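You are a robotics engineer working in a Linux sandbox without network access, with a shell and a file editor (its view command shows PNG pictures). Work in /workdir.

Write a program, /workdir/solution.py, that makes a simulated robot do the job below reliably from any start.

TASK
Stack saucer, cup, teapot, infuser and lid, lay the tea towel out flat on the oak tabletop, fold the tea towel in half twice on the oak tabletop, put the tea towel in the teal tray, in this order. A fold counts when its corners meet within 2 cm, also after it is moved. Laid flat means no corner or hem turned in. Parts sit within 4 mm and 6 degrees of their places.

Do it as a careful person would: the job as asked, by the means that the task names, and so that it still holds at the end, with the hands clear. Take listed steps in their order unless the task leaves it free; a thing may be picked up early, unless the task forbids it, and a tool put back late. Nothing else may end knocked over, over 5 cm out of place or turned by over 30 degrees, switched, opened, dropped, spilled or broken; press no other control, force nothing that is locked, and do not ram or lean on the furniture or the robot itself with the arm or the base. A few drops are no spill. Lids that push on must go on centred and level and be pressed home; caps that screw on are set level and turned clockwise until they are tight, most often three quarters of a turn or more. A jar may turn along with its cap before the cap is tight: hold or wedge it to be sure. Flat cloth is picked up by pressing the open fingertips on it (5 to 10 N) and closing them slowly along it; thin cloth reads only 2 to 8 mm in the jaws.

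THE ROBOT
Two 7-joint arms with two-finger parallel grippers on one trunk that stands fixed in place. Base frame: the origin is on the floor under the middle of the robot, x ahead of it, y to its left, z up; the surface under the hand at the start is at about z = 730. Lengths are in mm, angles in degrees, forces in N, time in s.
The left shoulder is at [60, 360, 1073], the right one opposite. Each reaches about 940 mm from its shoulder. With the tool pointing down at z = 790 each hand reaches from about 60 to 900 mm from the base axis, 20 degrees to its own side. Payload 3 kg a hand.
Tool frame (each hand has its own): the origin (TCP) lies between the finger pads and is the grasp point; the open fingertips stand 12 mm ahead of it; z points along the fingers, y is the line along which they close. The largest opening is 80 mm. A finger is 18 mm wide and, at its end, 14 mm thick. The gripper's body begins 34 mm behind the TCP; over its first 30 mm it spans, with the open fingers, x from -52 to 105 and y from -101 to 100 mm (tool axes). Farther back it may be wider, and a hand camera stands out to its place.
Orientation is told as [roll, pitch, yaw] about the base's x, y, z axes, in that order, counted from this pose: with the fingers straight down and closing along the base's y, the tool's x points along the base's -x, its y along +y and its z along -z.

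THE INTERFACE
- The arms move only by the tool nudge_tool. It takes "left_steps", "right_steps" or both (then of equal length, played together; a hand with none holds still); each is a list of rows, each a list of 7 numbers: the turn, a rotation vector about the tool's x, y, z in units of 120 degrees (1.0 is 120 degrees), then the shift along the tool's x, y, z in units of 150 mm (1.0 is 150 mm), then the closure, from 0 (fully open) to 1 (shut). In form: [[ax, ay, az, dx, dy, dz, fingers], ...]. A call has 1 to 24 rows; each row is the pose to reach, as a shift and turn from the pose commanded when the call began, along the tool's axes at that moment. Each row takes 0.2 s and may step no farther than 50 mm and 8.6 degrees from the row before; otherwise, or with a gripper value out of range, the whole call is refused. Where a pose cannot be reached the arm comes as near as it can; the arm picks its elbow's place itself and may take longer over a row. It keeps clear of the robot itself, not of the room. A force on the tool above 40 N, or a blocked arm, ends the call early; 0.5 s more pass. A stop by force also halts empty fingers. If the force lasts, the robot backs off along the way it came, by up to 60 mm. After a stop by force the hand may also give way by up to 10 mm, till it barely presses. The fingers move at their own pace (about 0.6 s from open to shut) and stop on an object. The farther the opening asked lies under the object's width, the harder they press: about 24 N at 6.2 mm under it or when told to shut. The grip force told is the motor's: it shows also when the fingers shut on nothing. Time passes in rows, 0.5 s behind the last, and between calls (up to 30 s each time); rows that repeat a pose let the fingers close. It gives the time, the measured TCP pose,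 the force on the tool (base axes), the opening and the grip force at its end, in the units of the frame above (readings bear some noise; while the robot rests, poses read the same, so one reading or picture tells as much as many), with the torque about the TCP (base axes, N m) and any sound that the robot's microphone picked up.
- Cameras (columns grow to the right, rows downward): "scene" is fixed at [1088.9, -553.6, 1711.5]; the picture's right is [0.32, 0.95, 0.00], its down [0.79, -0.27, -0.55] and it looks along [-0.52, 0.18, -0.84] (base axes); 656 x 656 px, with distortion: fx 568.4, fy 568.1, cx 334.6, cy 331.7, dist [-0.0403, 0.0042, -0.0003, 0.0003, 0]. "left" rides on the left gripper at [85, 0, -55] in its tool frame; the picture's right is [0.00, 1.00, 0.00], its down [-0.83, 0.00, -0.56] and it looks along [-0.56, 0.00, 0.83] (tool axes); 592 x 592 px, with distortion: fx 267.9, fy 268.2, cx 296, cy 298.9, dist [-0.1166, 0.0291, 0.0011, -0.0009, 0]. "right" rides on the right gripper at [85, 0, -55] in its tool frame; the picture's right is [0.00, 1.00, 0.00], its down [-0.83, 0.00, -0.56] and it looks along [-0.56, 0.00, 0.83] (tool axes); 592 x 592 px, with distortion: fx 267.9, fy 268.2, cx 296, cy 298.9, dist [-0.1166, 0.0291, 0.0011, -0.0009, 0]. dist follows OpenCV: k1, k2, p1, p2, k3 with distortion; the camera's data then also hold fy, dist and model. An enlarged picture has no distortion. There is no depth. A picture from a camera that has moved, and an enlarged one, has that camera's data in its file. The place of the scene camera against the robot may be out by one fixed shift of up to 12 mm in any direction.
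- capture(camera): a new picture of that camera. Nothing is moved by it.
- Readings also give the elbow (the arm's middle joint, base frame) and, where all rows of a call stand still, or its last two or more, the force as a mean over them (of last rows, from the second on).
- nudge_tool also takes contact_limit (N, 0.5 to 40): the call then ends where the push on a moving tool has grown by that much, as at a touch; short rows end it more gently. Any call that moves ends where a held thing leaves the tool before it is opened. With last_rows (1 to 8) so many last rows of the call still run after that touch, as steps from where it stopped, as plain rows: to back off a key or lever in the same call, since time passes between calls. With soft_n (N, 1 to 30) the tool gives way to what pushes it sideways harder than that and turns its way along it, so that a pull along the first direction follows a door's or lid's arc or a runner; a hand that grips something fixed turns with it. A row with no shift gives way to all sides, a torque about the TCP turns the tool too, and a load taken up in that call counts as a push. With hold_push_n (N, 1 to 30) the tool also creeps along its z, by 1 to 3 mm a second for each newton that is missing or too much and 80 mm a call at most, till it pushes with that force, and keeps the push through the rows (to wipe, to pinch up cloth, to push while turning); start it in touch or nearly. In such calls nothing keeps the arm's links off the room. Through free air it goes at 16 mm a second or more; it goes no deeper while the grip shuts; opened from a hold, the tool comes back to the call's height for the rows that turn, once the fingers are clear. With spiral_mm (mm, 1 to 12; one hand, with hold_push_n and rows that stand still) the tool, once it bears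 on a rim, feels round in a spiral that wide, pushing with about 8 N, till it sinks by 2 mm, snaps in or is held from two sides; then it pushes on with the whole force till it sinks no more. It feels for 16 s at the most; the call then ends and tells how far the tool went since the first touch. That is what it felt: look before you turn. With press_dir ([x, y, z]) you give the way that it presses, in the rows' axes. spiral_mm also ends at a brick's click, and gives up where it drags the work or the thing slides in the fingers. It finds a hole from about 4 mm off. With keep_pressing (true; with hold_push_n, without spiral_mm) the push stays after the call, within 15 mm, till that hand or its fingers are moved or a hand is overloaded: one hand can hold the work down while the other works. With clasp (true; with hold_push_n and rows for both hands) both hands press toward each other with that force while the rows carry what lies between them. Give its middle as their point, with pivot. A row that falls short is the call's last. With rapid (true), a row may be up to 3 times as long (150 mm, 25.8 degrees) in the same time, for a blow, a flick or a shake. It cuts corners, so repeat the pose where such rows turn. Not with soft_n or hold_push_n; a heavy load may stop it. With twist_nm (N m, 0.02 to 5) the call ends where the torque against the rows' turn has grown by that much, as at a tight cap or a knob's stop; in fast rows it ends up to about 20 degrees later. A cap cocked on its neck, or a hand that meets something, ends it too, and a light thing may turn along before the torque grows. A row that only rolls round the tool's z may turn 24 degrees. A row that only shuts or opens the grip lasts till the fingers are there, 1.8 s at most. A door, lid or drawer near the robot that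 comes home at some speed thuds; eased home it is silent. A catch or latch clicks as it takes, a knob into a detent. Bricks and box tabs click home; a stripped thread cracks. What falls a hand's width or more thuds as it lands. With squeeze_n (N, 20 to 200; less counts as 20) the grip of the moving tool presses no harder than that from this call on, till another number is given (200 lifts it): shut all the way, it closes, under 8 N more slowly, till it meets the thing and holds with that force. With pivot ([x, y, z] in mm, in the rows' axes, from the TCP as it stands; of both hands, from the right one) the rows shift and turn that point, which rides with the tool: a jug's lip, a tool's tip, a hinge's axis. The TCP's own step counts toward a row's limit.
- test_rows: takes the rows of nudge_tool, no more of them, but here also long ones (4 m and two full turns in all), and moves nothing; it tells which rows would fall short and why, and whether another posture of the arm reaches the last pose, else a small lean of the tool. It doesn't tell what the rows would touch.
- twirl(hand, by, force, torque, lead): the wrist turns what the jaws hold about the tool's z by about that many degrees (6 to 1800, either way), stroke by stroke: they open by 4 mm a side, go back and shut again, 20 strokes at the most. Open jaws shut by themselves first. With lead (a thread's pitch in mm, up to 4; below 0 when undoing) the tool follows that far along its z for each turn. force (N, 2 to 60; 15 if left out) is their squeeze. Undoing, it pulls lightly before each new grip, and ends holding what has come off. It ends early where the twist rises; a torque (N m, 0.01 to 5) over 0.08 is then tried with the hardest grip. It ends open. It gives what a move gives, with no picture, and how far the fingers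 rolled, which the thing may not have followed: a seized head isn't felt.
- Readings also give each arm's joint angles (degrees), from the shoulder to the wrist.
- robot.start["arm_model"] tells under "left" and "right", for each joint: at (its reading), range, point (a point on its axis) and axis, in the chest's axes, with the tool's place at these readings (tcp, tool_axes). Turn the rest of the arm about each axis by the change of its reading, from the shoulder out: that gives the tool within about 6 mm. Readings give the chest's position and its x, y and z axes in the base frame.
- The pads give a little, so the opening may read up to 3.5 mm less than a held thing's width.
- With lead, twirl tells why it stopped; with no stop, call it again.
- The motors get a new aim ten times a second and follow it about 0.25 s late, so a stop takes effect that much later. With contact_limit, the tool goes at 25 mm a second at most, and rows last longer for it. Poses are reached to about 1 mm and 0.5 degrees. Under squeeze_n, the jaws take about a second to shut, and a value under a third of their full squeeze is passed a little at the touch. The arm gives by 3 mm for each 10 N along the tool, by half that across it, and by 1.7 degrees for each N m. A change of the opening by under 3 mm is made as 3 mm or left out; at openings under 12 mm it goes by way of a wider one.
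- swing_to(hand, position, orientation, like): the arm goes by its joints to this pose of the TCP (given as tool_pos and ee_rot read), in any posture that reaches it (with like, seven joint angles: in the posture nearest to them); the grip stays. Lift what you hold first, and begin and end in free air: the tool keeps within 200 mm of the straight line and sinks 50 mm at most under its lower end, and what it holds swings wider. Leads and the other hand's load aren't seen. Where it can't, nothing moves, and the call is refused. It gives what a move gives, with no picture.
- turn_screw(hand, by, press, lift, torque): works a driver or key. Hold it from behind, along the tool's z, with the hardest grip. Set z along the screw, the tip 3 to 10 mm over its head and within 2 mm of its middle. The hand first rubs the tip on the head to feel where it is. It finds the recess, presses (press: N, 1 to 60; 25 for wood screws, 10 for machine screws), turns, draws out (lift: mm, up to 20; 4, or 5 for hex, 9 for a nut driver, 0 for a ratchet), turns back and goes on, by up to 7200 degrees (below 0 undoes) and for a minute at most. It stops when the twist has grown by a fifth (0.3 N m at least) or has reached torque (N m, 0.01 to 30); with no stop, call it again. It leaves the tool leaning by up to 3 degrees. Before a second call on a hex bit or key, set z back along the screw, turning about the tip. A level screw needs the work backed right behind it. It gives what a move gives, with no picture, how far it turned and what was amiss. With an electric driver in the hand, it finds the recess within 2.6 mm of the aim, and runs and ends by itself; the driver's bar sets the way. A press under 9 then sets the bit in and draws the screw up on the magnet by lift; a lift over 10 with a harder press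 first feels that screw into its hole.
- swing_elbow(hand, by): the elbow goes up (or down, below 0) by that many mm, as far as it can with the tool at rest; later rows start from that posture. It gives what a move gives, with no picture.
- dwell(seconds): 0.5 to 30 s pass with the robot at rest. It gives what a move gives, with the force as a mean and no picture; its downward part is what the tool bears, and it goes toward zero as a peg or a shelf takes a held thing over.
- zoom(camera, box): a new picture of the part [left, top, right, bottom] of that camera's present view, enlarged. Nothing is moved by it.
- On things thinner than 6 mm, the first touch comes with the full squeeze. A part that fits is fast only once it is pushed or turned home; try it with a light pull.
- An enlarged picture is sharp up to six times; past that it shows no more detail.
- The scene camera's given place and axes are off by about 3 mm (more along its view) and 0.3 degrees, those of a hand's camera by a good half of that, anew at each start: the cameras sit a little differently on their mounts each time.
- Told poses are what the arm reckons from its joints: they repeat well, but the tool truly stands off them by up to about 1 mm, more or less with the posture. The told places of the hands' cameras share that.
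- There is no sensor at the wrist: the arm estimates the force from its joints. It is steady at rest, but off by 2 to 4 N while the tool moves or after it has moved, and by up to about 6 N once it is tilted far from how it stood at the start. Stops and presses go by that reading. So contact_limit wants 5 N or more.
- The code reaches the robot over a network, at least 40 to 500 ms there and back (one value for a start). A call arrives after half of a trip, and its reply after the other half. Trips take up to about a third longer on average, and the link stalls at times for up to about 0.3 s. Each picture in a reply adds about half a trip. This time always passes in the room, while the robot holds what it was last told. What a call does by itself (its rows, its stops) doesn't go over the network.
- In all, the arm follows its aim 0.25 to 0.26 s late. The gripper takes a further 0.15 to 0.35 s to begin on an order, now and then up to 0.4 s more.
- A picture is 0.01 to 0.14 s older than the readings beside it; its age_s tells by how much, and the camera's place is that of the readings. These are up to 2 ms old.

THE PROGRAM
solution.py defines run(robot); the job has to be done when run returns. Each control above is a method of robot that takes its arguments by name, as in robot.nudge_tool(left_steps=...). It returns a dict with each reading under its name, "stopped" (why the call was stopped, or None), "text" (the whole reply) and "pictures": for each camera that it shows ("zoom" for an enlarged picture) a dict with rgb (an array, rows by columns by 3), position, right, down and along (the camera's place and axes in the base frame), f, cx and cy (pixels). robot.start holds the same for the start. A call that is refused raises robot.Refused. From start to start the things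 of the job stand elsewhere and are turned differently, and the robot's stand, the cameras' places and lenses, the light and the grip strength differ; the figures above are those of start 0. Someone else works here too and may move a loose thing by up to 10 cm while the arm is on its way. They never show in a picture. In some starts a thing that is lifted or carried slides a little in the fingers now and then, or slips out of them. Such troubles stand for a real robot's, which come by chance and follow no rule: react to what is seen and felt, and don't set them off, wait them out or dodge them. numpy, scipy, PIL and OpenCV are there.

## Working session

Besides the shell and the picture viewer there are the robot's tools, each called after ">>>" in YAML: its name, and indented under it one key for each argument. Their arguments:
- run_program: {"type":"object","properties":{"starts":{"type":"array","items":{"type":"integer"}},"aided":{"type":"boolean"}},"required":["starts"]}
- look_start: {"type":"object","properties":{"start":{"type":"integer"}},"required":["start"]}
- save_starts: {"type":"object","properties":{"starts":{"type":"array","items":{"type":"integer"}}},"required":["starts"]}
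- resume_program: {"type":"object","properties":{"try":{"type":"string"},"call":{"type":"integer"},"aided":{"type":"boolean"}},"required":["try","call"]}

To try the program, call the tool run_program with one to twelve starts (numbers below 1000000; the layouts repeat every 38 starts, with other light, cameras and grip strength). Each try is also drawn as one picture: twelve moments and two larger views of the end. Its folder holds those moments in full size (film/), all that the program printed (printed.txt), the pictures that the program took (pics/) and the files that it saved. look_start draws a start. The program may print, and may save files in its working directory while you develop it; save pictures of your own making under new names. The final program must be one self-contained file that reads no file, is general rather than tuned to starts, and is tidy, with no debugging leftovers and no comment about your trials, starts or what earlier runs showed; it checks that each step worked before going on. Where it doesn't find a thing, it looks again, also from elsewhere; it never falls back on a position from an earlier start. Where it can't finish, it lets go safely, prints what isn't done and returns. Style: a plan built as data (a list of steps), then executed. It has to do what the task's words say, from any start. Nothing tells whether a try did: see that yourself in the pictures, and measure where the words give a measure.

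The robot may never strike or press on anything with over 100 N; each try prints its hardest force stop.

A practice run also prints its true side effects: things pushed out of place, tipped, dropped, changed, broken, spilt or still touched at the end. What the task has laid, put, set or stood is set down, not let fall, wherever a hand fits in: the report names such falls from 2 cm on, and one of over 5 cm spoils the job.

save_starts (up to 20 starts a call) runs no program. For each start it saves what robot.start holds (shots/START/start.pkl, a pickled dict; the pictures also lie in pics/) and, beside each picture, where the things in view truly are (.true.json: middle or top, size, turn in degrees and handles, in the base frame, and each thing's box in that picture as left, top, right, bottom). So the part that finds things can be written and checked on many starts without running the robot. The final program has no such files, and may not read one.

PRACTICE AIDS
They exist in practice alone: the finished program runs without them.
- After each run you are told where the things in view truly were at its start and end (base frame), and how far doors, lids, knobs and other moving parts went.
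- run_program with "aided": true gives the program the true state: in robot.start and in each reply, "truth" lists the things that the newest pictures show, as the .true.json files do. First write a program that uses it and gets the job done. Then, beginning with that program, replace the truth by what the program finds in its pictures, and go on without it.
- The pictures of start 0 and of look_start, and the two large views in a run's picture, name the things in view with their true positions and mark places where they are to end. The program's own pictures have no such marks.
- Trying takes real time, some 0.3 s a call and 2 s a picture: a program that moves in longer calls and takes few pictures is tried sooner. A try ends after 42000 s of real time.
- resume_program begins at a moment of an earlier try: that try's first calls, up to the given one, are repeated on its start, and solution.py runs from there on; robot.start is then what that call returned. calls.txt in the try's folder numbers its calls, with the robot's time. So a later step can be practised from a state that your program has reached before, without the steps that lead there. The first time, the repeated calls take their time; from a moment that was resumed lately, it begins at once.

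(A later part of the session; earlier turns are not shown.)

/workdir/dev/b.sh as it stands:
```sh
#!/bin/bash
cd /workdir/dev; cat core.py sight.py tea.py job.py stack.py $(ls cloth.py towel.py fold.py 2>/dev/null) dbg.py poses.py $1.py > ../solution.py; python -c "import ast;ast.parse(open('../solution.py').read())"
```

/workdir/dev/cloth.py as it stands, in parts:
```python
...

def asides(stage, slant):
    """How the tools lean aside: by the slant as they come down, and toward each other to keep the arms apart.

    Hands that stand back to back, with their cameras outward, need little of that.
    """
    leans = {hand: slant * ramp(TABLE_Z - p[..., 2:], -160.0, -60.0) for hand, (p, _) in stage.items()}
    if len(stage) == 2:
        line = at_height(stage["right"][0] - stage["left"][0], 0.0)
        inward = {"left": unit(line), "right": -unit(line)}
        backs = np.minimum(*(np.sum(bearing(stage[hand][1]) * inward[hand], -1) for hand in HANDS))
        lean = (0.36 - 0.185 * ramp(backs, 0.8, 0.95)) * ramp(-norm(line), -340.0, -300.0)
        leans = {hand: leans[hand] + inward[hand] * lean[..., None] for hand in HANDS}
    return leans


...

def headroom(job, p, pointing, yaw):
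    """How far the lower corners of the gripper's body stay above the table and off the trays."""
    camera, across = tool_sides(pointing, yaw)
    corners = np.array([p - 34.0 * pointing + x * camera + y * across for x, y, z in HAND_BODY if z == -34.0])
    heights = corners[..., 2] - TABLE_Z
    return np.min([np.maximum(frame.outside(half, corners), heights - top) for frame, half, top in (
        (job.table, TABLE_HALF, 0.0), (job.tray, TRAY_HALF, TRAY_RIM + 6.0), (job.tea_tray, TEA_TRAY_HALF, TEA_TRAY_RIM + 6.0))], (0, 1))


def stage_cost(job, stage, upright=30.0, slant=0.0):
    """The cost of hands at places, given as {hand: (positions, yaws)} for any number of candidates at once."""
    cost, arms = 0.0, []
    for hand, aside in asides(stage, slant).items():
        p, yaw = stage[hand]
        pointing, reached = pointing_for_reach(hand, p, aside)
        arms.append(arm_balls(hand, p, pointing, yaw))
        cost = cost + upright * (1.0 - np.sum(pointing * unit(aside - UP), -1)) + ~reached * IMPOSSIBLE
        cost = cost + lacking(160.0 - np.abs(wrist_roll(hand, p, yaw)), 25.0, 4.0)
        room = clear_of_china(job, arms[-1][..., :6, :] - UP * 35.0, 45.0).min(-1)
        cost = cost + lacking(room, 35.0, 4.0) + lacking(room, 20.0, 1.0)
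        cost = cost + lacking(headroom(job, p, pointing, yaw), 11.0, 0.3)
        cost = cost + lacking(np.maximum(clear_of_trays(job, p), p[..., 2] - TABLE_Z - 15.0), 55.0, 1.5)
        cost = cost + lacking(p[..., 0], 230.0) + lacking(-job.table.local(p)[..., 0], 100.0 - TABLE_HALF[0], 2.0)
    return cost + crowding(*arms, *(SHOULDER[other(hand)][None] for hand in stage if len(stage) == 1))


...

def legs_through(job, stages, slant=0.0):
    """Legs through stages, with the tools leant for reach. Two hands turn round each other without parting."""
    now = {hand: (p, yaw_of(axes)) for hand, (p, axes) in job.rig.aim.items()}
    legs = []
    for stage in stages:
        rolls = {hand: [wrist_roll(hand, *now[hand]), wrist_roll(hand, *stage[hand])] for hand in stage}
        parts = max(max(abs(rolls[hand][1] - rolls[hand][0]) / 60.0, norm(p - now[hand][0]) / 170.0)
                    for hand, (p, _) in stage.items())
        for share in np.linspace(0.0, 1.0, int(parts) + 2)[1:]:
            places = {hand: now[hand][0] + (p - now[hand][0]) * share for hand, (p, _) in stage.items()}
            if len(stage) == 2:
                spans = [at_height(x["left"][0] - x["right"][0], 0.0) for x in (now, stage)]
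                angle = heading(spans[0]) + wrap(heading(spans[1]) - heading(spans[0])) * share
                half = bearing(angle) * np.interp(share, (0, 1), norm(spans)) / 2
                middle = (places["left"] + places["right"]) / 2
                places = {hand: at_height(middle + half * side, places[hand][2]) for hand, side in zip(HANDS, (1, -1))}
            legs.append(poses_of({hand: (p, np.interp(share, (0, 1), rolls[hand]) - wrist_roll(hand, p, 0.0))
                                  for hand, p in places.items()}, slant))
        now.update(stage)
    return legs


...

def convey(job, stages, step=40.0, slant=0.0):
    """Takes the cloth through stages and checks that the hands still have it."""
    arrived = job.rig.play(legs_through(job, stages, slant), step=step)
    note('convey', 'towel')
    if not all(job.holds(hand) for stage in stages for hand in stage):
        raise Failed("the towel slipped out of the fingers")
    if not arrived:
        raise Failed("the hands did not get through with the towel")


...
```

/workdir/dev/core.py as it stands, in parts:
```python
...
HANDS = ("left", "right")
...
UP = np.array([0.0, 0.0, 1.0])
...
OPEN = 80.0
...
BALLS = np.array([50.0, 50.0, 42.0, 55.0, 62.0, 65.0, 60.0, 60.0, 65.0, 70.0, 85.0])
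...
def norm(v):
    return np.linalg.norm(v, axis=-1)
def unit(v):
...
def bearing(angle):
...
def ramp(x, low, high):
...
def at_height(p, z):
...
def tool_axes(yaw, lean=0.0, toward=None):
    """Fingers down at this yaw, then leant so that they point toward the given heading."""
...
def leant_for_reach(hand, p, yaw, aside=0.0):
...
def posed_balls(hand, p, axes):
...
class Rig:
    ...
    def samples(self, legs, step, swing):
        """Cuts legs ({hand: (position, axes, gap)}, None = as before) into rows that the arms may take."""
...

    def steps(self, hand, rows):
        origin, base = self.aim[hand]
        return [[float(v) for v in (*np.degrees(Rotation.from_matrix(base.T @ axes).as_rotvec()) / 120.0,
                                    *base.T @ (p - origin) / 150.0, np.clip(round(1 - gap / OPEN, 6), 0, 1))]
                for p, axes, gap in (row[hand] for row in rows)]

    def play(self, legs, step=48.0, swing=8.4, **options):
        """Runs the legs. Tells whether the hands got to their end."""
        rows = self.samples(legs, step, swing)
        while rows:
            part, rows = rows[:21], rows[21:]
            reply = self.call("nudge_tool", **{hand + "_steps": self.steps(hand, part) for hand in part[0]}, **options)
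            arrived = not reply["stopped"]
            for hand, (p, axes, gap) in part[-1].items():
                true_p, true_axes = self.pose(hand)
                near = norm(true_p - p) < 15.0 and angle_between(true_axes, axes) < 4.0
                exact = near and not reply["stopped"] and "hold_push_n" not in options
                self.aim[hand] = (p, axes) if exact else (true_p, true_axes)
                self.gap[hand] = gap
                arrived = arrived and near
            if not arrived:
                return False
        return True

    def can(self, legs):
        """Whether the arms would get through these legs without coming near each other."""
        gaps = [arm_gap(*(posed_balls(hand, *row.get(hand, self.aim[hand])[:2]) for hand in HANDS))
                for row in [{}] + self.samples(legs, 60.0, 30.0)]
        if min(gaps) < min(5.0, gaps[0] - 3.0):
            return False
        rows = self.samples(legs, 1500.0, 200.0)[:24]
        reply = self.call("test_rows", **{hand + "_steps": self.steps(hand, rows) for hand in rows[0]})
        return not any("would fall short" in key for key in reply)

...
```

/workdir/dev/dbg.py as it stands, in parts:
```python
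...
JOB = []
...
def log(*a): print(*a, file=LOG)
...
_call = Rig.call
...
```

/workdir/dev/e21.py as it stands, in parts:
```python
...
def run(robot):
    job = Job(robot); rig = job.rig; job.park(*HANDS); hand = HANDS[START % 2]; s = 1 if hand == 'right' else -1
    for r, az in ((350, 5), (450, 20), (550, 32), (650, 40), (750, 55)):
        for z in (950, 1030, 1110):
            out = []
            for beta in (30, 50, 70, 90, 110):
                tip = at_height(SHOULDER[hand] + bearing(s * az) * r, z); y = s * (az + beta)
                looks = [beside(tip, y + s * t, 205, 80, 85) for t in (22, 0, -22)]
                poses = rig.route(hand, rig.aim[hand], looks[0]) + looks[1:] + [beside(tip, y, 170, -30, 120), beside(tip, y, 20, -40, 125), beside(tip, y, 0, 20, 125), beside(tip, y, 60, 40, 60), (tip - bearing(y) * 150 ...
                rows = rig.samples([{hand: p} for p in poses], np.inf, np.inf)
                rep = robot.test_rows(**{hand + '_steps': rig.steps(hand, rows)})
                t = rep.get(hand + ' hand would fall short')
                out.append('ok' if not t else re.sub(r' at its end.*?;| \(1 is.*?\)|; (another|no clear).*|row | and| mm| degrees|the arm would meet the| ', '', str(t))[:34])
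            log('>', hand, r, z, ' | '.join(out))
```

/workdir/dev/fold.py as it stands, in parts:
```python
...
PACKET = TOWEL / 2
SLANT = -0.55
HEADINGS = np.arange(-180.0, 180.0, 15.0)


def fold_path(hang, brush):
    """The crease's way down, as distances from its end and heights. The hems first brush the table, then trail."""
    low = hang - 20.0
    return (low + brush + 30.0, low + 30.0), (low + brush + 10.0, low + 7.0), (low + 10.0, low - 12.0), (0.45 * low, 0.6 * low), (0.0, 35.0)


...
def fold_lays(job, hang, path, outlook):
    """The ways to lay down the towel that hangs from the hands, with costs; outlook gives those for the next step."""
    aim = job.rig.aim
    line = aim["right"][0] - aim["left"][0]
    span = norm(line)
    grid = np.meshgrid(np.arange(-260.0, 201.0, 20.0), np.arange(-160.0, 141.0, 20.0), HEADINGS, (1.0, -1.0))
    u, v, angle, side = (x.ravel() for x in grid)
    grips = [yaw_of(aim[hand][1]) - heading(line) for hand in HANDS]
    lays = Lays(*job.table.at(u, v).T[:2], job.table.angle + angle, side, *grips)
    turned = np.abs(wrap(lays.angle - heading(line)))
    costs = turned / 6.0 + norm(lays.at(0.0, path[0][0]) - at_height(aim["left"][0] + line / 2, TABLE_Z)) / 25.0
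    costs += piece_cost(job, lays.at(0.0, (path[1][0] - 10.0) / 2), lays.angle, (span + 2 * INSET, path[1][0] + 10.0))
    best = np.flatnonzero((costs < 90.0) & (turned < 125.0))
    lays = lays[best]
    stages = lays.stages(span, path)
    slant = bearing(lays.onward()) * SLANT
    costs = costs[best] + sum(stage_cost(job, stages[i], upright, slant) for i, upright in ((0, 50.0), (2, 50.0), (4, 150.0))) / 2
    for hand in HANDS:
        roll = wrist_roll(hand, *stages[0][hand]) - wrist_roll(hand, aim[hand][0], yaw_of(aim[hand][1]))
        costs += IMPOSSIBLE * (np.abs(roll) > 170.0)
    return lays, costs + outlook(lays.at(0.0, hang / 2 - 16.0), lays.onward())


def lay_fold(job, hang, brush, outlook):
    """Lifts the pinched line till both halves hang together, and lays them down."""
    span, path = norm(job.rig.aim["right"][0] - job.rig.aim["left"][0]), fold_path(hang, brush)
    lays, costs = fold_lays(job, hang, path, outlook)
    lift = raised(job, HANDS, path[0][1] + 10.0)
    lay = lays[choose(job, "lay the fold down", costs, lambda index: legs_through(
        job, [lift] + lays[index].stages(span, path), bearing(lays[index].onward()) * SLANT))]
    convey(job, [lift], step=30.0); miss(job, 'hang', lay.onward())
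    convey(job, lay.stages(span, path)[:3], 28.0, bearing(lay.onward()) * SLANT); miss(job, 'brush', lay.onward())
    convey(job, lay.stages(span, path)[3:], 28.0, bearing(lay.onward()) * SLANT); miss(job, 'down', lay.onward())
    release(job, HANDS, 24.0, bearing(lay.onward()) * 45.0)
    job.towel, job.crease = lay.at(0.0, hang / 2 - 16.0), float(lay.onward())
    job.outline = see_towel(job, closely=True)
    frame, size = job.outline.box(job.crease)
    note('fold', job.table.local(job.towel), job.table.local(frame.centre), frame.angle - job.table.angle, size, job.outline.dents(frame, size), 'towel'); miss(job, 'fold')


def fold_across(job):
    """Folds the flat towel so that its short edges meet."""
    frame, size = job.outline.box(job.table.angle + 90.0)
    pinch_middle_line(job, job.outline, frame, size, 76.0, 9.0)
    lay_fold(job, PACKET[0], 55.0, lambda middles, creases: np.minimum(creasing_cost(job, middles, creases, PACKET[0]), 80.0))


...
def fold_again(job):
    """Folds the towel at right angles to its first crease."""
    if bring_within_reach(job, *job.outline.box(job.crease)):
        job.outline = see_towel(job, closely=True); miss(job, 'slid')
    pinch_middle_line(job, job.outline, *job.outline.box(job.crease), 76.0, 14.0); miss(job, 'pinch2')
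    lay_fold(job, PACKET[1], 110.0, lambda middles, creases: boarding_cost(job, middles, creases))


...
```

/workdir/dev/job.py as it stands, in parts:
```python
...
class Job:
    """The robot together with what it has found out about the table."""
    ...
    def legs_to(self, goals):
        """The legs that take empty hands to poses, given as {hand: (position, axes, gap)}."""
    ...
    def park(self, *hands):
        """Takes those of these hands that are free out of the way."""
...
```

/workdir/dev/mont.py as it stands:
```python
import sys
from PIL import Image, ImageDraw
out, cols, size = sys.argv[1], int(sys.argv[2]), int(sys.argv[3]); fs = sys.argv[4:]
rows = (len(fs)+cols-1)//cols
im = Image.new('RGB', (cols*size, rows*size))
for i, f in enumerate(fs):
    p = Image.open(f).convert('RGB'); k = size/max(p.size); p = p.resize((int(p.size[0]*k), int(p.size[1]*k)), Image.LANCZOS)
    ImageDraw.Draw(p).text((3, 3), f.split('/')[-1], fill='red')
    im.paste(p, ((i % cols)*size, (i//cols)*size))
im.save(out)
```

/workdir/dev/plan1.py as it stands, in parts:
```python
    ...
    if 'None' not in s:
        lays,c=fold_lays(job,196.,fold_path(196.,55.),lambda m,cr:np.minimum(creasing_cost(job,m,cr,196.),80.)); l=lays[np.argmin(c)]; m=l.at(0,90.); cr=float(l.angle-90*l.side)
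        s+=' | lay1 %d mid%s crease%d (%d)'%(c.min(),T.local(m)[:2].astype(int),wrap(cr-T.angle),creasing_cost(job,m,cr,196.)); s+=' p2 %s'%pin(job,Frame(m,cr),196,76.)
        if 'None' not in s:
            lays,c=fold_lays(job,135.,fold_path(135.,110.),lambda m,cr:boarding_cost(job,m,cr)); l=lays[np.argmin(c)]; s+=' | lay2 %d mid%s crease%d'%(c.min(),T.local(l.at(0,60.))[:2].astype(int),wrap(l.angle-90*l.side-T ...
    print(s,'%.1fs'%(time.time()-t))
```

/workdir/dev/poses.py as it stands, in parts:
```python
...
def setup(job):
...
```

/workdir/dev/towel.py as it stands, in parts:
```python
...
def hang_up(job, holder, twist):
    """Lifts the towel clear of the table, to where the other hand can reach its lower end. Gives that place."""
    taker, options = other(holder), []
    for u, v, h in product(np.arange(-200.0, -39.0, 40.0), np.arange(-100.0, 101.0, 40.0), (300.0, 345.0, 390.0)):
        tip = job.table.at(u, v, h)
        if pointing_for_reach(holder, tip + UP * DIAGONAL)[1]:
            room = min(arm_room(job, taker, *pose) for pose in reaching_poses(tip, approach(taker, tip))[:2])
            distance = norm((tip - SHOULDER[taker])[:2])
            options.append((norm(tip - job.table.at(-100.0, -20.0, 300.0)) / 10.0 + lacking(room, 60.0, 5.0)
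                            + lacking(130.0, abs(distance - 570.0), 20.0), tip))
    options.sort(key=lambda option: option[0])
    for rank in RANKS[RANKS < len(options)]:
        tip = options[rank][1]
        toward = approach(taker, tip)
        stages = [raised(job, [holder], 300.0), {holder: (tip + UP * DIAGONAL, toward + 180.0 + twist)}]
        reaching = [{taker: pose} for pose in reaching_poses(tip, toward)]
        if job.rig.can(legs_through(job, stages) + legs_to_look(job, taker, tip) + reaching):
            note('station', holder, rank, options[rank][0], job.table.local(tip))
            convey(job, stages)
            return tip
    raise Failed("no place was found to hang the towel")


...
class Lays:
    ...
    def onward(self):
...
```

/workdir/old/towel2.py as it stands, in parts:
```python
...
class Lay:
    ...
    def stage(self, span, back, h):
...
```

View /workdir/view/a.png

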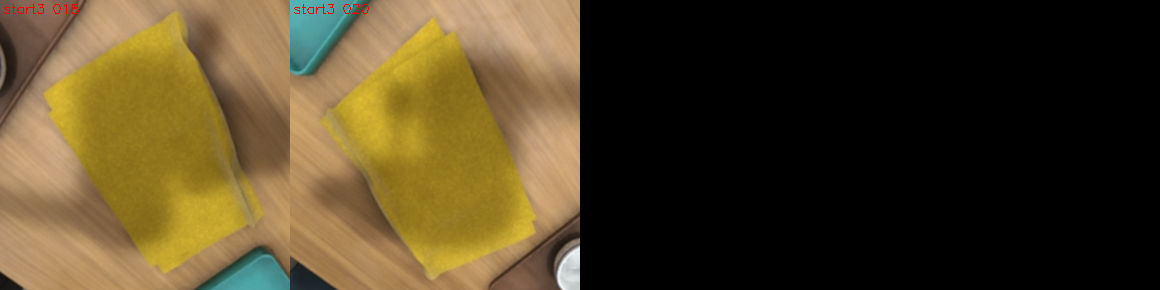

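```bash
cd /workdir
cat > dev/e30.py <<'E'
def run(robot):
    job = Job(robot); JOB.append(job); setup(job); rig = job.rig
    job.park(*HANDS)
    def poses(c, sep, line, leans):
        out = {}
        for hand, way, lean in zip(HANDS, (-1, 1), leans):
            inward = line if way < 0 else line + 180
            out[hand] = (c + bearing(line) * way * sep / 2, tool_axes(inward, lean, inward))
        return out
    def test(c, sep, *a):
        legs = job.legs_to({h: (*x, OPEN) for h, x in poses(c + UP * 40, 400, *a).items()})[:-1] + [poses(c, sep, *a)]
        rows = rig.samples(legs, 1500., 200.)[:24]
        rep = _call(rig, "test_rows", **{h + "_steps": rig.steps(h, rows) for h in rows[0]})
        return not any("would fall short" in k for k in rep), '%d rows ' % len(rows) + rep['text']
    for c in ([450., -60., 750.], [630., -70., 750.]):
      c = np.array(c)
      for line in (-180, -155, -130, -50, -25, 0):
            leans = (10, 10); lo, hi = 60, 380; txt = ''
            for _ in range(5):
                m = (lo + hi) / 2; ok, t = test(c, m, line, leans)
                if ok: hi = m
                else: lo = m; txt = t
            P = poses(c, hi, line, leans); A, B = (posed_balls(h, *P[h]) for h in HANDS)
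            D = norm(A[:, None] - B) - BALLS[:, None] - BALLS
            log('X', c[0], line, 'min', round(hi), 'mygap', round(D.min()), np.unravel_index(D.argmin(), D.shape), txt[:110].replace('\n', ' ').replace('hand would fall short', ''))
E
dev/b.sh e30
```

```text
(no output)
```

>>> run_program:
  starts: [3]
  aided: true

```text
start 3: the program ran to its end; ended at 16 s after 62 calls; force stops 0; side effects: none; picture: runs/055_start3/film.png
truly, at the start (base frame, mm): blue-rimmed saucer middle [435.0, 180.0, 741.0], turned -90.0 degrees; wide teacup middle [570.0, 180.0, 759.0], turned 90.0 degrees; little teapot middle [658.0, 257.0, 770.0], turned -90.0 degrees; tea infuser middle [505.0, 303.0, 758.0], turned -90.0 degrees; teapot lid middle [418.0, 303.0, 748.0], turned -90.0 degrees; tea towel middle [617.0, -49.0, 748.0], its own corners [[552.0, -31.0, 731.0], [529.0, -118.0, 742.0], [539.0, -50.0, 770.0], [708.0, 47.0, 731.0]], 29% lying open; oak tabletop top [611.0, -50.0, 730.0], turned -90.0 degrees; basket top [537.0, -345.0, 734.0], turned -93.0 degrees; teal tray middle [537.0, -345.0, 747.0], turned -93.0 degrees; wooden tea tray middle [540.0, 228.0, 737.0], turned -90.0 degrees
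truly, at the end (base frame, mm): blue-rimmed saucer middle [435.0, 180.0, 741.0], turned -90.0 degrees; wide teacup middle [570.0, 180.0, 759.0], turned 90.0 degrees; little teapot middle [658.0, 257.0, 770.0], turned -90.0 degrees; tea infuser middle [505.0, 303.0, 758.0], turned -90.0 degrees; teapot lid middle [418.0, 303.0, 748.0], turned -90.0 degrees; tea towel middle [617.0, -49.0, 748.0], its own corners [[552.0, -31.0, 731.0], [529.0, -118.0, 742.0], [539.0, -50.0, 770.0], [708.0, 47.0, 731.0]], 29% lying open; oak tabletop top [611.0, -50.0, 730.0], turned -90.0 degrees; basket top [537.0, -345.0, 734.0], turned -93.0 degrees
```

```bash
cd /workdir; grep -E "^X|Trace|Error" runs/055*/log.txt | sed 's/np.int64//g' | cut -c1-180
```

```text
X 450.0 -180 min 380 mygap 173 ((7), (4)) 6 rows left : row 4, 5, 6 (row 4: the arm would meet the other arm; short by 57.0 mm and 
X 450.0 -155 min 380 mygap 261 ((6), (4)) 6 rows left : row 4, 5, 6 (row 4: joint 7 at its end (1 is at the shoulder); short by 57.
X 450.0 -130 min 380 mygap 303 ((1), (0)) 6 rows left : row 4, 5 (row 4: joint 7 at its end (1 is at the shoulder); short by 56.0 m
X 450.0 -50 min 380 mygap 290 ((4), (5)) 6 rows right : row 4, 5 (row 4: joint 7 at its end (1 is at the shoulder); short by 39.0 
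X 450.0 -25 min 380 mygap 240 ((4), (6)) 6 rows left : row 4 (row 4: the arm would meet the other arm; short by 31.0 mm and 3.0 de
X 450.0 0 min 380 mygap 169 ((4), (7)) 6 rows left : row 4 (row 4: the arm would meet the other arm; short by 52.0 mm and 2.0 de
X 630.0 -180 min 380 mygap 104 ((7), (4)) 6 rows left : row 4, 5, 6 (row 4: the arm is stretched; short by 198.0 mm and 192.0 degre
X 630.0 -155 min 380 mygap 223 ((6), (4)) 6 rows left : row 4, 5, 6 (row 4: the arm is stretched; short by 113.0 mm and 126.0 degre
X 630.0 -130 min 380 mygap 299 ((5), (4)) 6 rows left : row 4, 5 (row 4: joint 7 at its end (1 is at the shoulder); short by 77.0 m
X 630.0 -50 min 380 mygap 274 ((4), (6)) 6 rows right : row 4, 5 (row 4: joint 7 at its end (1 is at the shoulder); short by 57.0 
X 630.0 -25 min 380 mygap 169 ((4), (7)) 6 rows right : row 4, 5, 6 (row 4: joint 7 at its end (1 is at the shoulder); short by 60
X 630.0 0 min 380 mygap 53 ((4), (7)) 6 rows right : row 4, 5, 6 (row 4: the arm is stretched; short by 98.0 mm and 112.0 degre
```

```bash
cd /workdir; python - <<'E'
s=open('dev/core.py').read()
a=s.index('    def steps(self'); b=s.index('    def play(self')
s=s[:a]+'''    def steps(self, hand, rows):
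        """A hand's rows as the robot takes them, with turns that go on past half a round."""
        (origin, base), spin, steps = self.aim[hand], np.zeros(3), []
        for p, axes, gap in (row[hand] for row in rows):
            short = Rotation.from_matrix(base.T @ axes).as_rotvec(degrees=True)
            spin = min(short, short - 360.0 * unit(short), key=lambda option: norm(option - spin))
            closure = np.clip(round(1 - gap / OPEN, 6), 0, 1)
            steps.append([float(v) for v in (*spin / 120.0, *base.T @ (p - origin) / 150.0, closure)])
        return steps

'''+s[b:]
open('dev/core.py','w').write(s)
E
sed -i 's/for line in (-180, -155, -130, -50, -25, 0)/for line in (-180, -155, -130, -45, -20, 0)/' dev/e30.py; dev/b.sh e30
```

```text
(no output)
```

>>> run_program:
  starts: [3]
  aided: true

```text
start 3: the program ran to its end; ended at 16 s after 62 calls; force stops 0; side effects: none; picture: runs/056_start3/film.png
truly, at the start (base frame, mm): blue-rimmed saucer middle [435.0, 180.0, 741.0], turned -90.0 degrees; wide teacup middle [570.0, 180.0, 759.0], turned 90.0 degrees; little teapot middle [658.0, 257.0, 770.0], turned -90.0 degrees; tea infuser middle [505.0, 303.0, 758.0], turned -90.0 degrees; teapot lid middle [418.0, 303.0, 748.0], turned -90.0 degrees; tea towel middle [617.0, -49.0, 748.0], its own corners [[552.0, -31.0, 731.0], [529.0, -118.0, 742.0], [539.0, -50.0, 770.0], [708.0, 47.0, 731.0]], 29% lying open; oak tabletop top [611.0, -50.0, 730.0], turned -90.0 degrees; basket top [537.0, -345.0, 734.0], turned -93.0 degrees; teal tray middle [537.0, -345.0, 747.0], turned -93.0 degrees; wooden tea tray middle [540.0, 228.0, 737.0], turned -90.0 degrees
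truly, at the end (base frame, mm): blue-rimmed saucer middle [435.0, 180.0, 741.0], turned -90.0 degrees; wide teacup middle [570.0, 180.0, 759.0], turned 90.0 degrees; little teapot middle [658.0, 257.0, 770.0], turned -90.0 degrees; tea infuser middle [505.0, 303.0, 758.0], turned -90.0 degrees; teapot lid middle [418.0, 303.0, 748.0], turned -90.0 degrees; tea towel middle [617.0, -49.0, 748.0], its own corners [[552.0, -31.0, 731.0], [529.0, -118.0, 742.0], [539.0, -50.0, 770.0], [708.0, 47.0, 731.0]], 29% lying open; oak tabletop top [611.0, -50.0, 730.0], turned -90.0 degrees; basket top [537.0, -345.0, 734.0], turned -93.0 degrees
```

```bash
cd /workdir; grep -E "^X|Trace|Error" runs/056*/log.txt | sed 's/np.int64//g' | cut -c1-180
```

```text
X 450.0 -180 min 80 mygap -23 ((5), (4)) 6 rows left : row 6 (row 6: the arm would meet the other arm; short by 12.0 mm and 0.0 de
X 450.0 -155 min 70 mygap -7 ((1), (0)) 
X 450.0 -130 min 120 mygap 43 ((0), (1)) 6 rows left : row 6 (row 6: the arm would meet the other arm; short by 11.0 mm and 0.0 de
X 450.0 -45 min 120 mygap 43 ((0), (1)) 6 rows left : row 6 (row 6: the arm would meet the other arm; short by 11.0 mm and 0.0 de
X 450.0 -20 min 150 mygap 47 ((4), (5)) 6 rows left : row 6 (row 6: the arm would meet the other arm; short by 4.0 mm and 0.0 deg
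X 450.0 0 min 140 mygap 17 ((4), (5)) 6 rows left : row 6 (row 6: the arm would meet the other arm; short by 22.0 mm and 0.0 de
X 630.0 -180 min 380 mygap 104 ((7), (4)) 6 rows left : row 4, 5, 6 (row 4: the arm is stretched; short by 227.0 mm and 44.0 degree
X 630.0 -155 min 380 mygap 223 ((6), (4)) 6 rows left : row 4, 5, 6 (row 4: the arm is stretched; short by 128.0 mm and 24.0 degree
X 630.0 -130 min 80 mygap 3 ((0), (1)) 6 rows left : row 6 (row 6: the arm would meet the other arm; short by 12.0 mm and 0.0 de
X 630.0 -45 min 120 mygap 43 ((0), (1)) 6 rows left : row 6 (row 6: the arm would meet the other arm; short by 15.0 mm and 0.0 de
X 630.0 -20 min 380 mygap 146 ((4), (7)) 6 rows right : row 4, 5, 6 (row 4: the arm is stretched; short by 58.0 mm and 13.0 degree
X 630.0 0 min 380 mygap 53 ((4), (7)) 6 rows right : row 4, 5, 6 (row 4: the arm is stretched; short by 136.0 mm and 30.0 degre
```

```bash
cd /workdir; python - <<'E'
s=open('dev/cloth.py').read()
a=s.index('def asides('); b=s.index('def headroom(')
s=s[:a]+'''def asides(stage):
    """How two hands that are close lean their tools toward each other, which keeps the arms apart.

    Hands that stand back to back, with their cameras outward, need little of that.
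    """
    if len(stage) == 1:
        return dict.fromkeys(stage, 0.0)
    line = at_height(stage["right"][0] - stage["left"][0], 0.0)
    inward = {"left": unit(line), "right": -unit(line)}
    backs = np.minimum(*(np.sum(bearing(stage[hand][1]) * inward[hand], -1) for hand in HANDS))
    lean = (0.36 - 0.185 * ramp(backs, 0.8, 0.95)) * ramp(-norm(line), -340.0, -300.0)
    return {hand: inward[hand] * lean[..., None] for hand in HANDS}


def poses_of(stage):
    return {hand: (stage[hand][0], leant_for_reach(hand, *stage[hand], aside)) for hand, aside in asides(stage).items()}


'''+s[b:]
s=s.replace("upright=30.0, slant=0.0","upright=30.0").replace("asides(stage, slant)","asides(stage)").replace("stages, slant=0.0)","stages)").replace("places.items()}, slant))","places.items()}))").replace("step=40.0, slant=0.0","step=40.0").replace("legs_through(job, stages, slant)","legs_through(job, stages)")
assert 'slant' not in s
open('dev/cloth.py','w').write(s)
s=open('dev/fold.py').read()
s=s.replace("SLANT = -0.55\n","").replace("    slant = bearing(lays.onward()) * SLANT\n","").replace(", upright, slant)",", upright)").replace(", bearing(lays[index].onward()) * SLANT","").replace(", bearing(lay.onward()) * SLANT","")
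s=s.replace("(0.0, 35.0)","(0.0, 27.0)").replace("def fold_path(hang, brush):","def fold_path(low, brush):").replace("    low = hang - 20.0\n","")
s=s.replace("def lay_fold(job, hang, brush, outlook):","def lay_fold(job, hang, path, outlook):").replace('''span, path = norm(job.rig.aim["right"][0] - job.rig.aim["left"][0]), fold_path(hang, brush)''','''span = norm(job.rig.aim["right"][0] - job.rig.aim["left"][0])''')
s=s.replace("size, 76.0, 9.0)\n    lay_fold(job, PACKET[0], 55.0,","size, 50.0, 9.0)\n    lay_fold(job, PACKET[0], fold_path(194.0, 55.0),").replace("PACKET[1], 110.0,","PACKET[1], fold_path(116.0, 110.0),").replace("76.0, 14.0)","OPEN, 14.0)")
open('dev/fold.py','w').write(s)
E
sed -i 's/fold_path(196.,55.)/fold_path(194.,55.)/; s/fold_path(135.,110.)/fold_path(116.,110.)/; s/270,76\./270,50./' dev/plan1.py; dev/b.sh e32; cd /tmp; python /workdir/dev/plan1.py
```

```text
0 lane11 p1 None 0.0s
4 lane13 p1 None 0.0s
32 lane-18 p1 68 l-90/10 r90/0 | lay1 169 mid[-140  -30] crease-90 (2958) p2 39 l-90/0 r90/0 | lay2 53 mid[-200  -80] crease-180 0.7s
1 lane-42 p1 17 l-90/0 r90/0 | lay1 57 mid[-170  -60] crease-180 (37) p2 41 l-180/10 r0/10 | lay2 63 mid[ 40 -40] crease0 0.7s
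3 lane-18 p1 64 l-90/10 r90/0 | lay1 63 mid[-170  -60] crease-180 (29) p2 36 l-180/10 r0/10 | lay2 59 mid[ 40 -60] crease0 0.7s
26 lane-30 p1 36 l-90/0 r90/0 | lay1 43 mid[ 53 -36] crease-15 (37) p2 39 l-15/10 r165/10 | lay2 59 mid[-30 -68] crease-120 0.6s
7 lane-22 p1 53 l-90/10 r90/0 | lay1 59 mid[-170  -60] crease-180 (36) p2 39 l-180/10 r0/10 | lay2 61 mid[ 80 -60] crease0 0.7s
2 lane-18 p1 48 l90/0 r90/0 | lay1 77 mid[-29 -20] crease0 (8) p2 24 l-180/0 r0/10 | lay2 25 mid[-100  -80] crease-90 0.7s
10 lane-21 p1 55 l-90/10 r90/0 | lay1 38 mid[-169  -60] crease-180 (7) p2 20 l-180/0 r0/10 | lay2 32 mid[-120  -80] crease-90 0.6s
9 lane-22 p1 46 l90/0 r90/0 | lay1 172 mid[-66 -43] crease15 (7) p2 18 l-165/0 r14/10 | lay2 29 mid[-100  -60] crease-90 0.6s
12 lane-20 p1 55 l90/0 r90/0 | lay1 198 mid[-169  -20] crease-180 (7) p2 20 l-180/0 r0/10 | lay2 27 mid[-140  -80] crease-90 0.7s
```

>>> resume_program:
  try: "042_start3"
  call: 106
  aided: true

```text
start 3: the program ran to its end; ended at 203 s after 15 calls; force stops 2, the hardest at 107 N; side effects: ts towel is still touched; picture: runs/057_start3/film.png
truly, at the start (base frame, mm): blue-rimmed saucer middle [435.0, 180.0, 741.0], turned -90.0 degrees; wide teacup middle [570.0, 180.0, 759.0], turned 90.0 degrees; little teapot middle [658.0, 257.0, 770.0], turned -90.0 degrees; tea infuser middle [505.0, 303.0, 758.0], turned -90.0 degrees; teapot lid middle [418.0, 303.0, 748.0], turned -90.0 degrees; tea towel middle [617.0, -49.0, 748.0], its own corners [[552.0, -31.0, 731.0], [529.0, -118.0, 742.0], [539.0, -50.0, 770.0], [708.0, 47.0, 731.0]], 29% lying open; oak tabletop top [611.0, -50.0, 730.0], turned -90.0 degrees; basket top [537.0, -345.0, 734.0], turned -93.0 degrees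; teal tray middle [537.0, -345.0, 747.0], turned -93.0 degrees; wooden tea tray middle [540.0, 228.0, 737.0], turned -90.0 degrees
truly, at the end (base frame, mm): blue-rimmed saucer middle [435.0, 180.0, 741.0], turned -90.0 degrees; wide teacup middle [570.0, 180.0, 759.0], turned 90.0 degrees; little teapot middle [658.0, 257.0, 770.0], turned -90.0 degrees; tea infuser middle [505.0, 303.0, 758.0], turned -90.0 degrees; teapot lid middle [418.0, 303.0, 748.0], turned -90.0 degrees; tea towel middle [691.0, -87.0, 732.0], its own corners [[566.0, -197.0, 731.0], [644.0, 70.0, 731.0], [636.0, 73.0, 731.0], [559.0, -194.0, 734.0]], 51% lying open; oak tabletop top [611.0, -50.0, 730.0], turned -90.0 degrees; basket top [537.0, -345.0, 734.0], turned -93.0 degrees; lock cover middle [830.0, -228.0, 623.0], turned -90.0 degrees; cover board middle [790.0, -288.0, 607.0], turned -90.0 degrees; teal tray middle [537.0, -345.0, 747.0], turned -93.0 degrees; lever board middle [790.0, 188.0, 604.0], turned -90.0 degrees; coffee mill drawer middle [1040.0, 193.0, 944.0], slid to -0.0 (shut 0.0, open 70.0); wooden tea tray middle [540.0, 228.0, 737.0], turned -90.0 degrees; coffee mill middle [1040.0, 220.0, 982.0], turned 0.0 degrees; sponge middle [1170.0, 120.0, 916.0], turned 170.0 degrees
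truly, parts that move: coffee mill drawer slides from 0 (shut) to 70 (open) mm: -0 at the start, -0 to -0 on the way, -0 at the end
```

```bash
cd /workdir; grep -E "MISS|> fold|Trace|Error|Failed|STOP|short" runs/057*/log.txt | cut -c1-170; python dev/crop.py 4 290 runs/057*/shots/*.png
```

```text
   > MISS hang [[41,-114,41],[-39,107,45],[-36,127,45],[33,-120,41]] f1 [10,20] max 256 w [2.9, 2.9] t 193.9
   > MISS brush [[7,-121,1],[15,118,9],[5,133,1],[-26,-130,1]] f1 [34,20] max 264 w [2.9, 2.9] t 196.2
   > MISS down [[0,-140,1],[7,139,1],[-1,139,2],[-6,-138,4]] f1 [7,9] max 279 w [2.9, 2.9] t 198.9
#13 nudge_tool L[5] [821.9, -5.8, 755.5] [16.5, -13.1, -106.3] F[-1.3, 0.4, -0.6] w23.8/0 R[5] [764.0, -229.2, 759.7] [0.1, -9.8, 75.4] F[0.5, -0.9, 0.0] w23.8/0 t=201.2 
#15 nudge_tool L[21] [814.3, -6.9, 771.8] [14.7, -13.6, -105.8] F[-10.1, 4.2, 0.4] w23.8/0 t=202.7 real=11 STOP stopped in row 3 (left hand): the force on the tool passed
Traceback (most recent call last):
<run_path>.Failed: the way of the left hand was barred[ WARN:0@0.008] global loadsave.cpp:275 findDecoder imread_('runs/057*/shots/*.png'): can't open/read file: check file path/integrity
Traceback (most recent call last):
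  File "/workdir/dev/crop.py", line 4, in <module>
    im=cv2.imread(f); h=cv2.cvtColor(im,cv2.COLOR_BGR2HSV); m=((h[...,0]>20)&(h[...,0]<34)&(h[...,1]>170)).astype(np.uint8)
                        ~~~~~~~~~~~~^^^^^^^^^^^^^^^^^^^^^^
cv2.error: OpenCV(4.12.0) /io/opencv/modules/imgproc/src/color.cpp:199: error: (-215:Assertion failed) !_src.empty() in function 'cvtColor'
```

View /workdir/view/a.png

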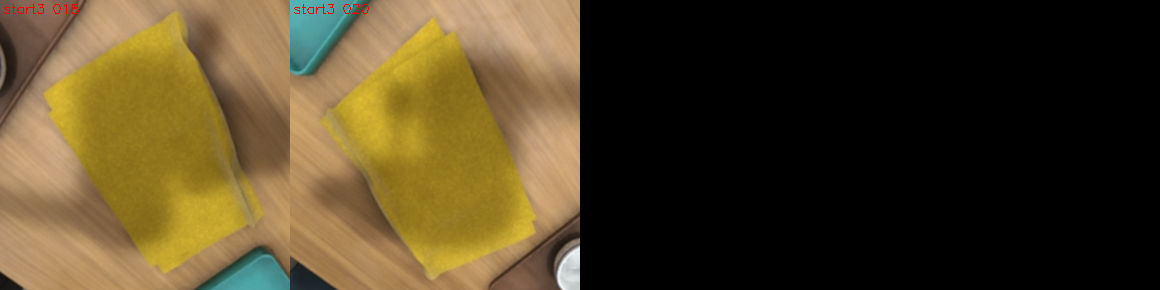

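```bash
cd /workdir; grep -E "^#|choose" runs/057*/log.txt | tail -14 | cut -c1-420; ls runs/057*/film | tail -3; python dev/mont.py view/a.png 2 600 $(ls runs/057*/film/*.png | tail -2)
```

```text
#2 nudge_tool L[21] [526.0, 43.3, 839.7] [0.3, 9.8, -88.7] F[-1.6, 0.5, 2.3] w49.7/0 R[21] [529.6, -187.0, 804.1] [0.1, 0.0, 91.3] F[0.9, 1.4, 0.9] w49.7/0 t=178.5 real=13 
#3 nudge_tool L[2] [526.9, 45.0, 806.6] [0.2, 9.9, -88.7] F[-0.8, 1.8, 1.0] w49.7/0 R[2] [530.2, -187.1, 804.3] [0.1, 0.0, 91.4] F[1.0, 2.0, -0.2] w49.7/0 t=179.6 real=3 
#4 nudge_tool L[3] [526.6, 44.4, 751.1] [0.2, 9.9, -88.7] F[-0.5, 0.8, 2.4] w49.7/0 R[3] [530.1, -187.4, 747.7] [0.1, 0.0, 91.3] F[-0.8, 0.4, 0.6] w49.7/0 t=180.8 real=5 
#5 nudge_tool L[10] [527.3, 44.7, 744.9] [0.5, 9.9, -88.8] F[-0.77, 0.05, 8.02] w2.9/5 R[10] [531.0, -186.3, 744.2] [-0.4, -0.1, 91.4] F[0.66, -0.44, 8.6] w2.9/5 t=189.1 real=72 
#6 nudge_tool L[1] [527.0, 45.2, 748.8] [0.4, 10.1, -88.8] F[-0.2, 0.1, -0.2] w2.9/5 R[1] [530.2, -186.9, 747.9] [-0.2, -0.1, 91.4] F[-0.1, 1.3, 0.1] w2.9/5 t=190.2 real=10 
#7 nudge_tool L[1] [527.0, 45.1, 748.9] [0.4, 10.1, -88.8] F[-0.19, 0.24, -0.11] w2.9/4 R[1] [530.4, -186.8, 748.0] [-0.2, -0.1, 91.4] F[-0.06, 1.06, 0.05] w2.9/5 t=191.0 real=7 
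   > choose lay the fold down 70.35 7.35 
   > choose lay the fold down 71.63 18.07 ((l [190.0, 52.0, 27.0] -104) (r [129.0, -172.0, 27.0] 75))
#9 nudge_tool L[8] [527.5, 45.9, 964.7] [-0.2, -9.8, -88.6] F[-2.9, 1.7, 1.6] w2.9/6 R[8] [530.2, -186.5, 964.4] [0.2, -9.7, 91.6] F[0.4, 0.7, -0.3] w2.9/5 t=193.9 real=25 
#10 nudge_tool L[8] [604.5, 55.6, 912.1] [-0.3, -10.3, -104.2] F[-1.2, 2.0, 0.7] w2.9/5 R[8] [543.9, -168.9, 912.1] [0.1, -9.8, 75.8] F[-0.5, 0.3, 1.1] w2.9/5 t=196.2 real=26 
#11 nudge_tool L[10] [801.4, 3.4, 756.4] [15.3, -12.9, -106.2] F[-3.0, 0.7, -0.3] w2.9/5 R[10] [740.5, -221.9, 755.9] [0.2, -9.8, 75.8] F[1.3, 0.2, 0.3] w2.9/5 t=198.9 real=33 
#12 nudge_tool L[1] [800.9, 3.3, 756.1] [15.5, -12.9, -106.2] F[-1.61, 0.86, -0.07] w23.8/0 R[1] [740.2, -222.0, 755.7] [0.2, -9.8, 75.4] F[0.28, -0.4, 0.31] w23.8/0 t=200.0 real=11 
#13 nudge_tool L[5] [821.9, -5.8, 755.5] [16.5, -13.1, -106.3] F[-1.3, 0.4, -0.6] w23.8/0 R[5] [764.0, -229.2, 759.7] [0.1, -9.8, 75.4] F[0.5, -0.9, 0.0] w23.8/0 t=201.2 real=14 STOP stopped in row 3 (left hand): the force on the tool passed its limit at 107 N (the readings are from after the stop); the commanded pose is now the measured one left hand out of reach, approached as far as the arm can: row 2 (row 2: the 
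#15 nudge_tool L[21] [814.3, -6.9, 771.8] [14.7, -13.6, -105.8] F[-10.1, 4.2, 0.4] w23.8/0 t=202.7 real=11 STOP stopped in row 3 (left hand): the force on the tool passed its limit at 40 N (the readings are from after the stop); the commanded pose is now the measured one stops so far: 2, the hardest at 107 N
09_200s.png
10_203s.png
11_203s.png
```

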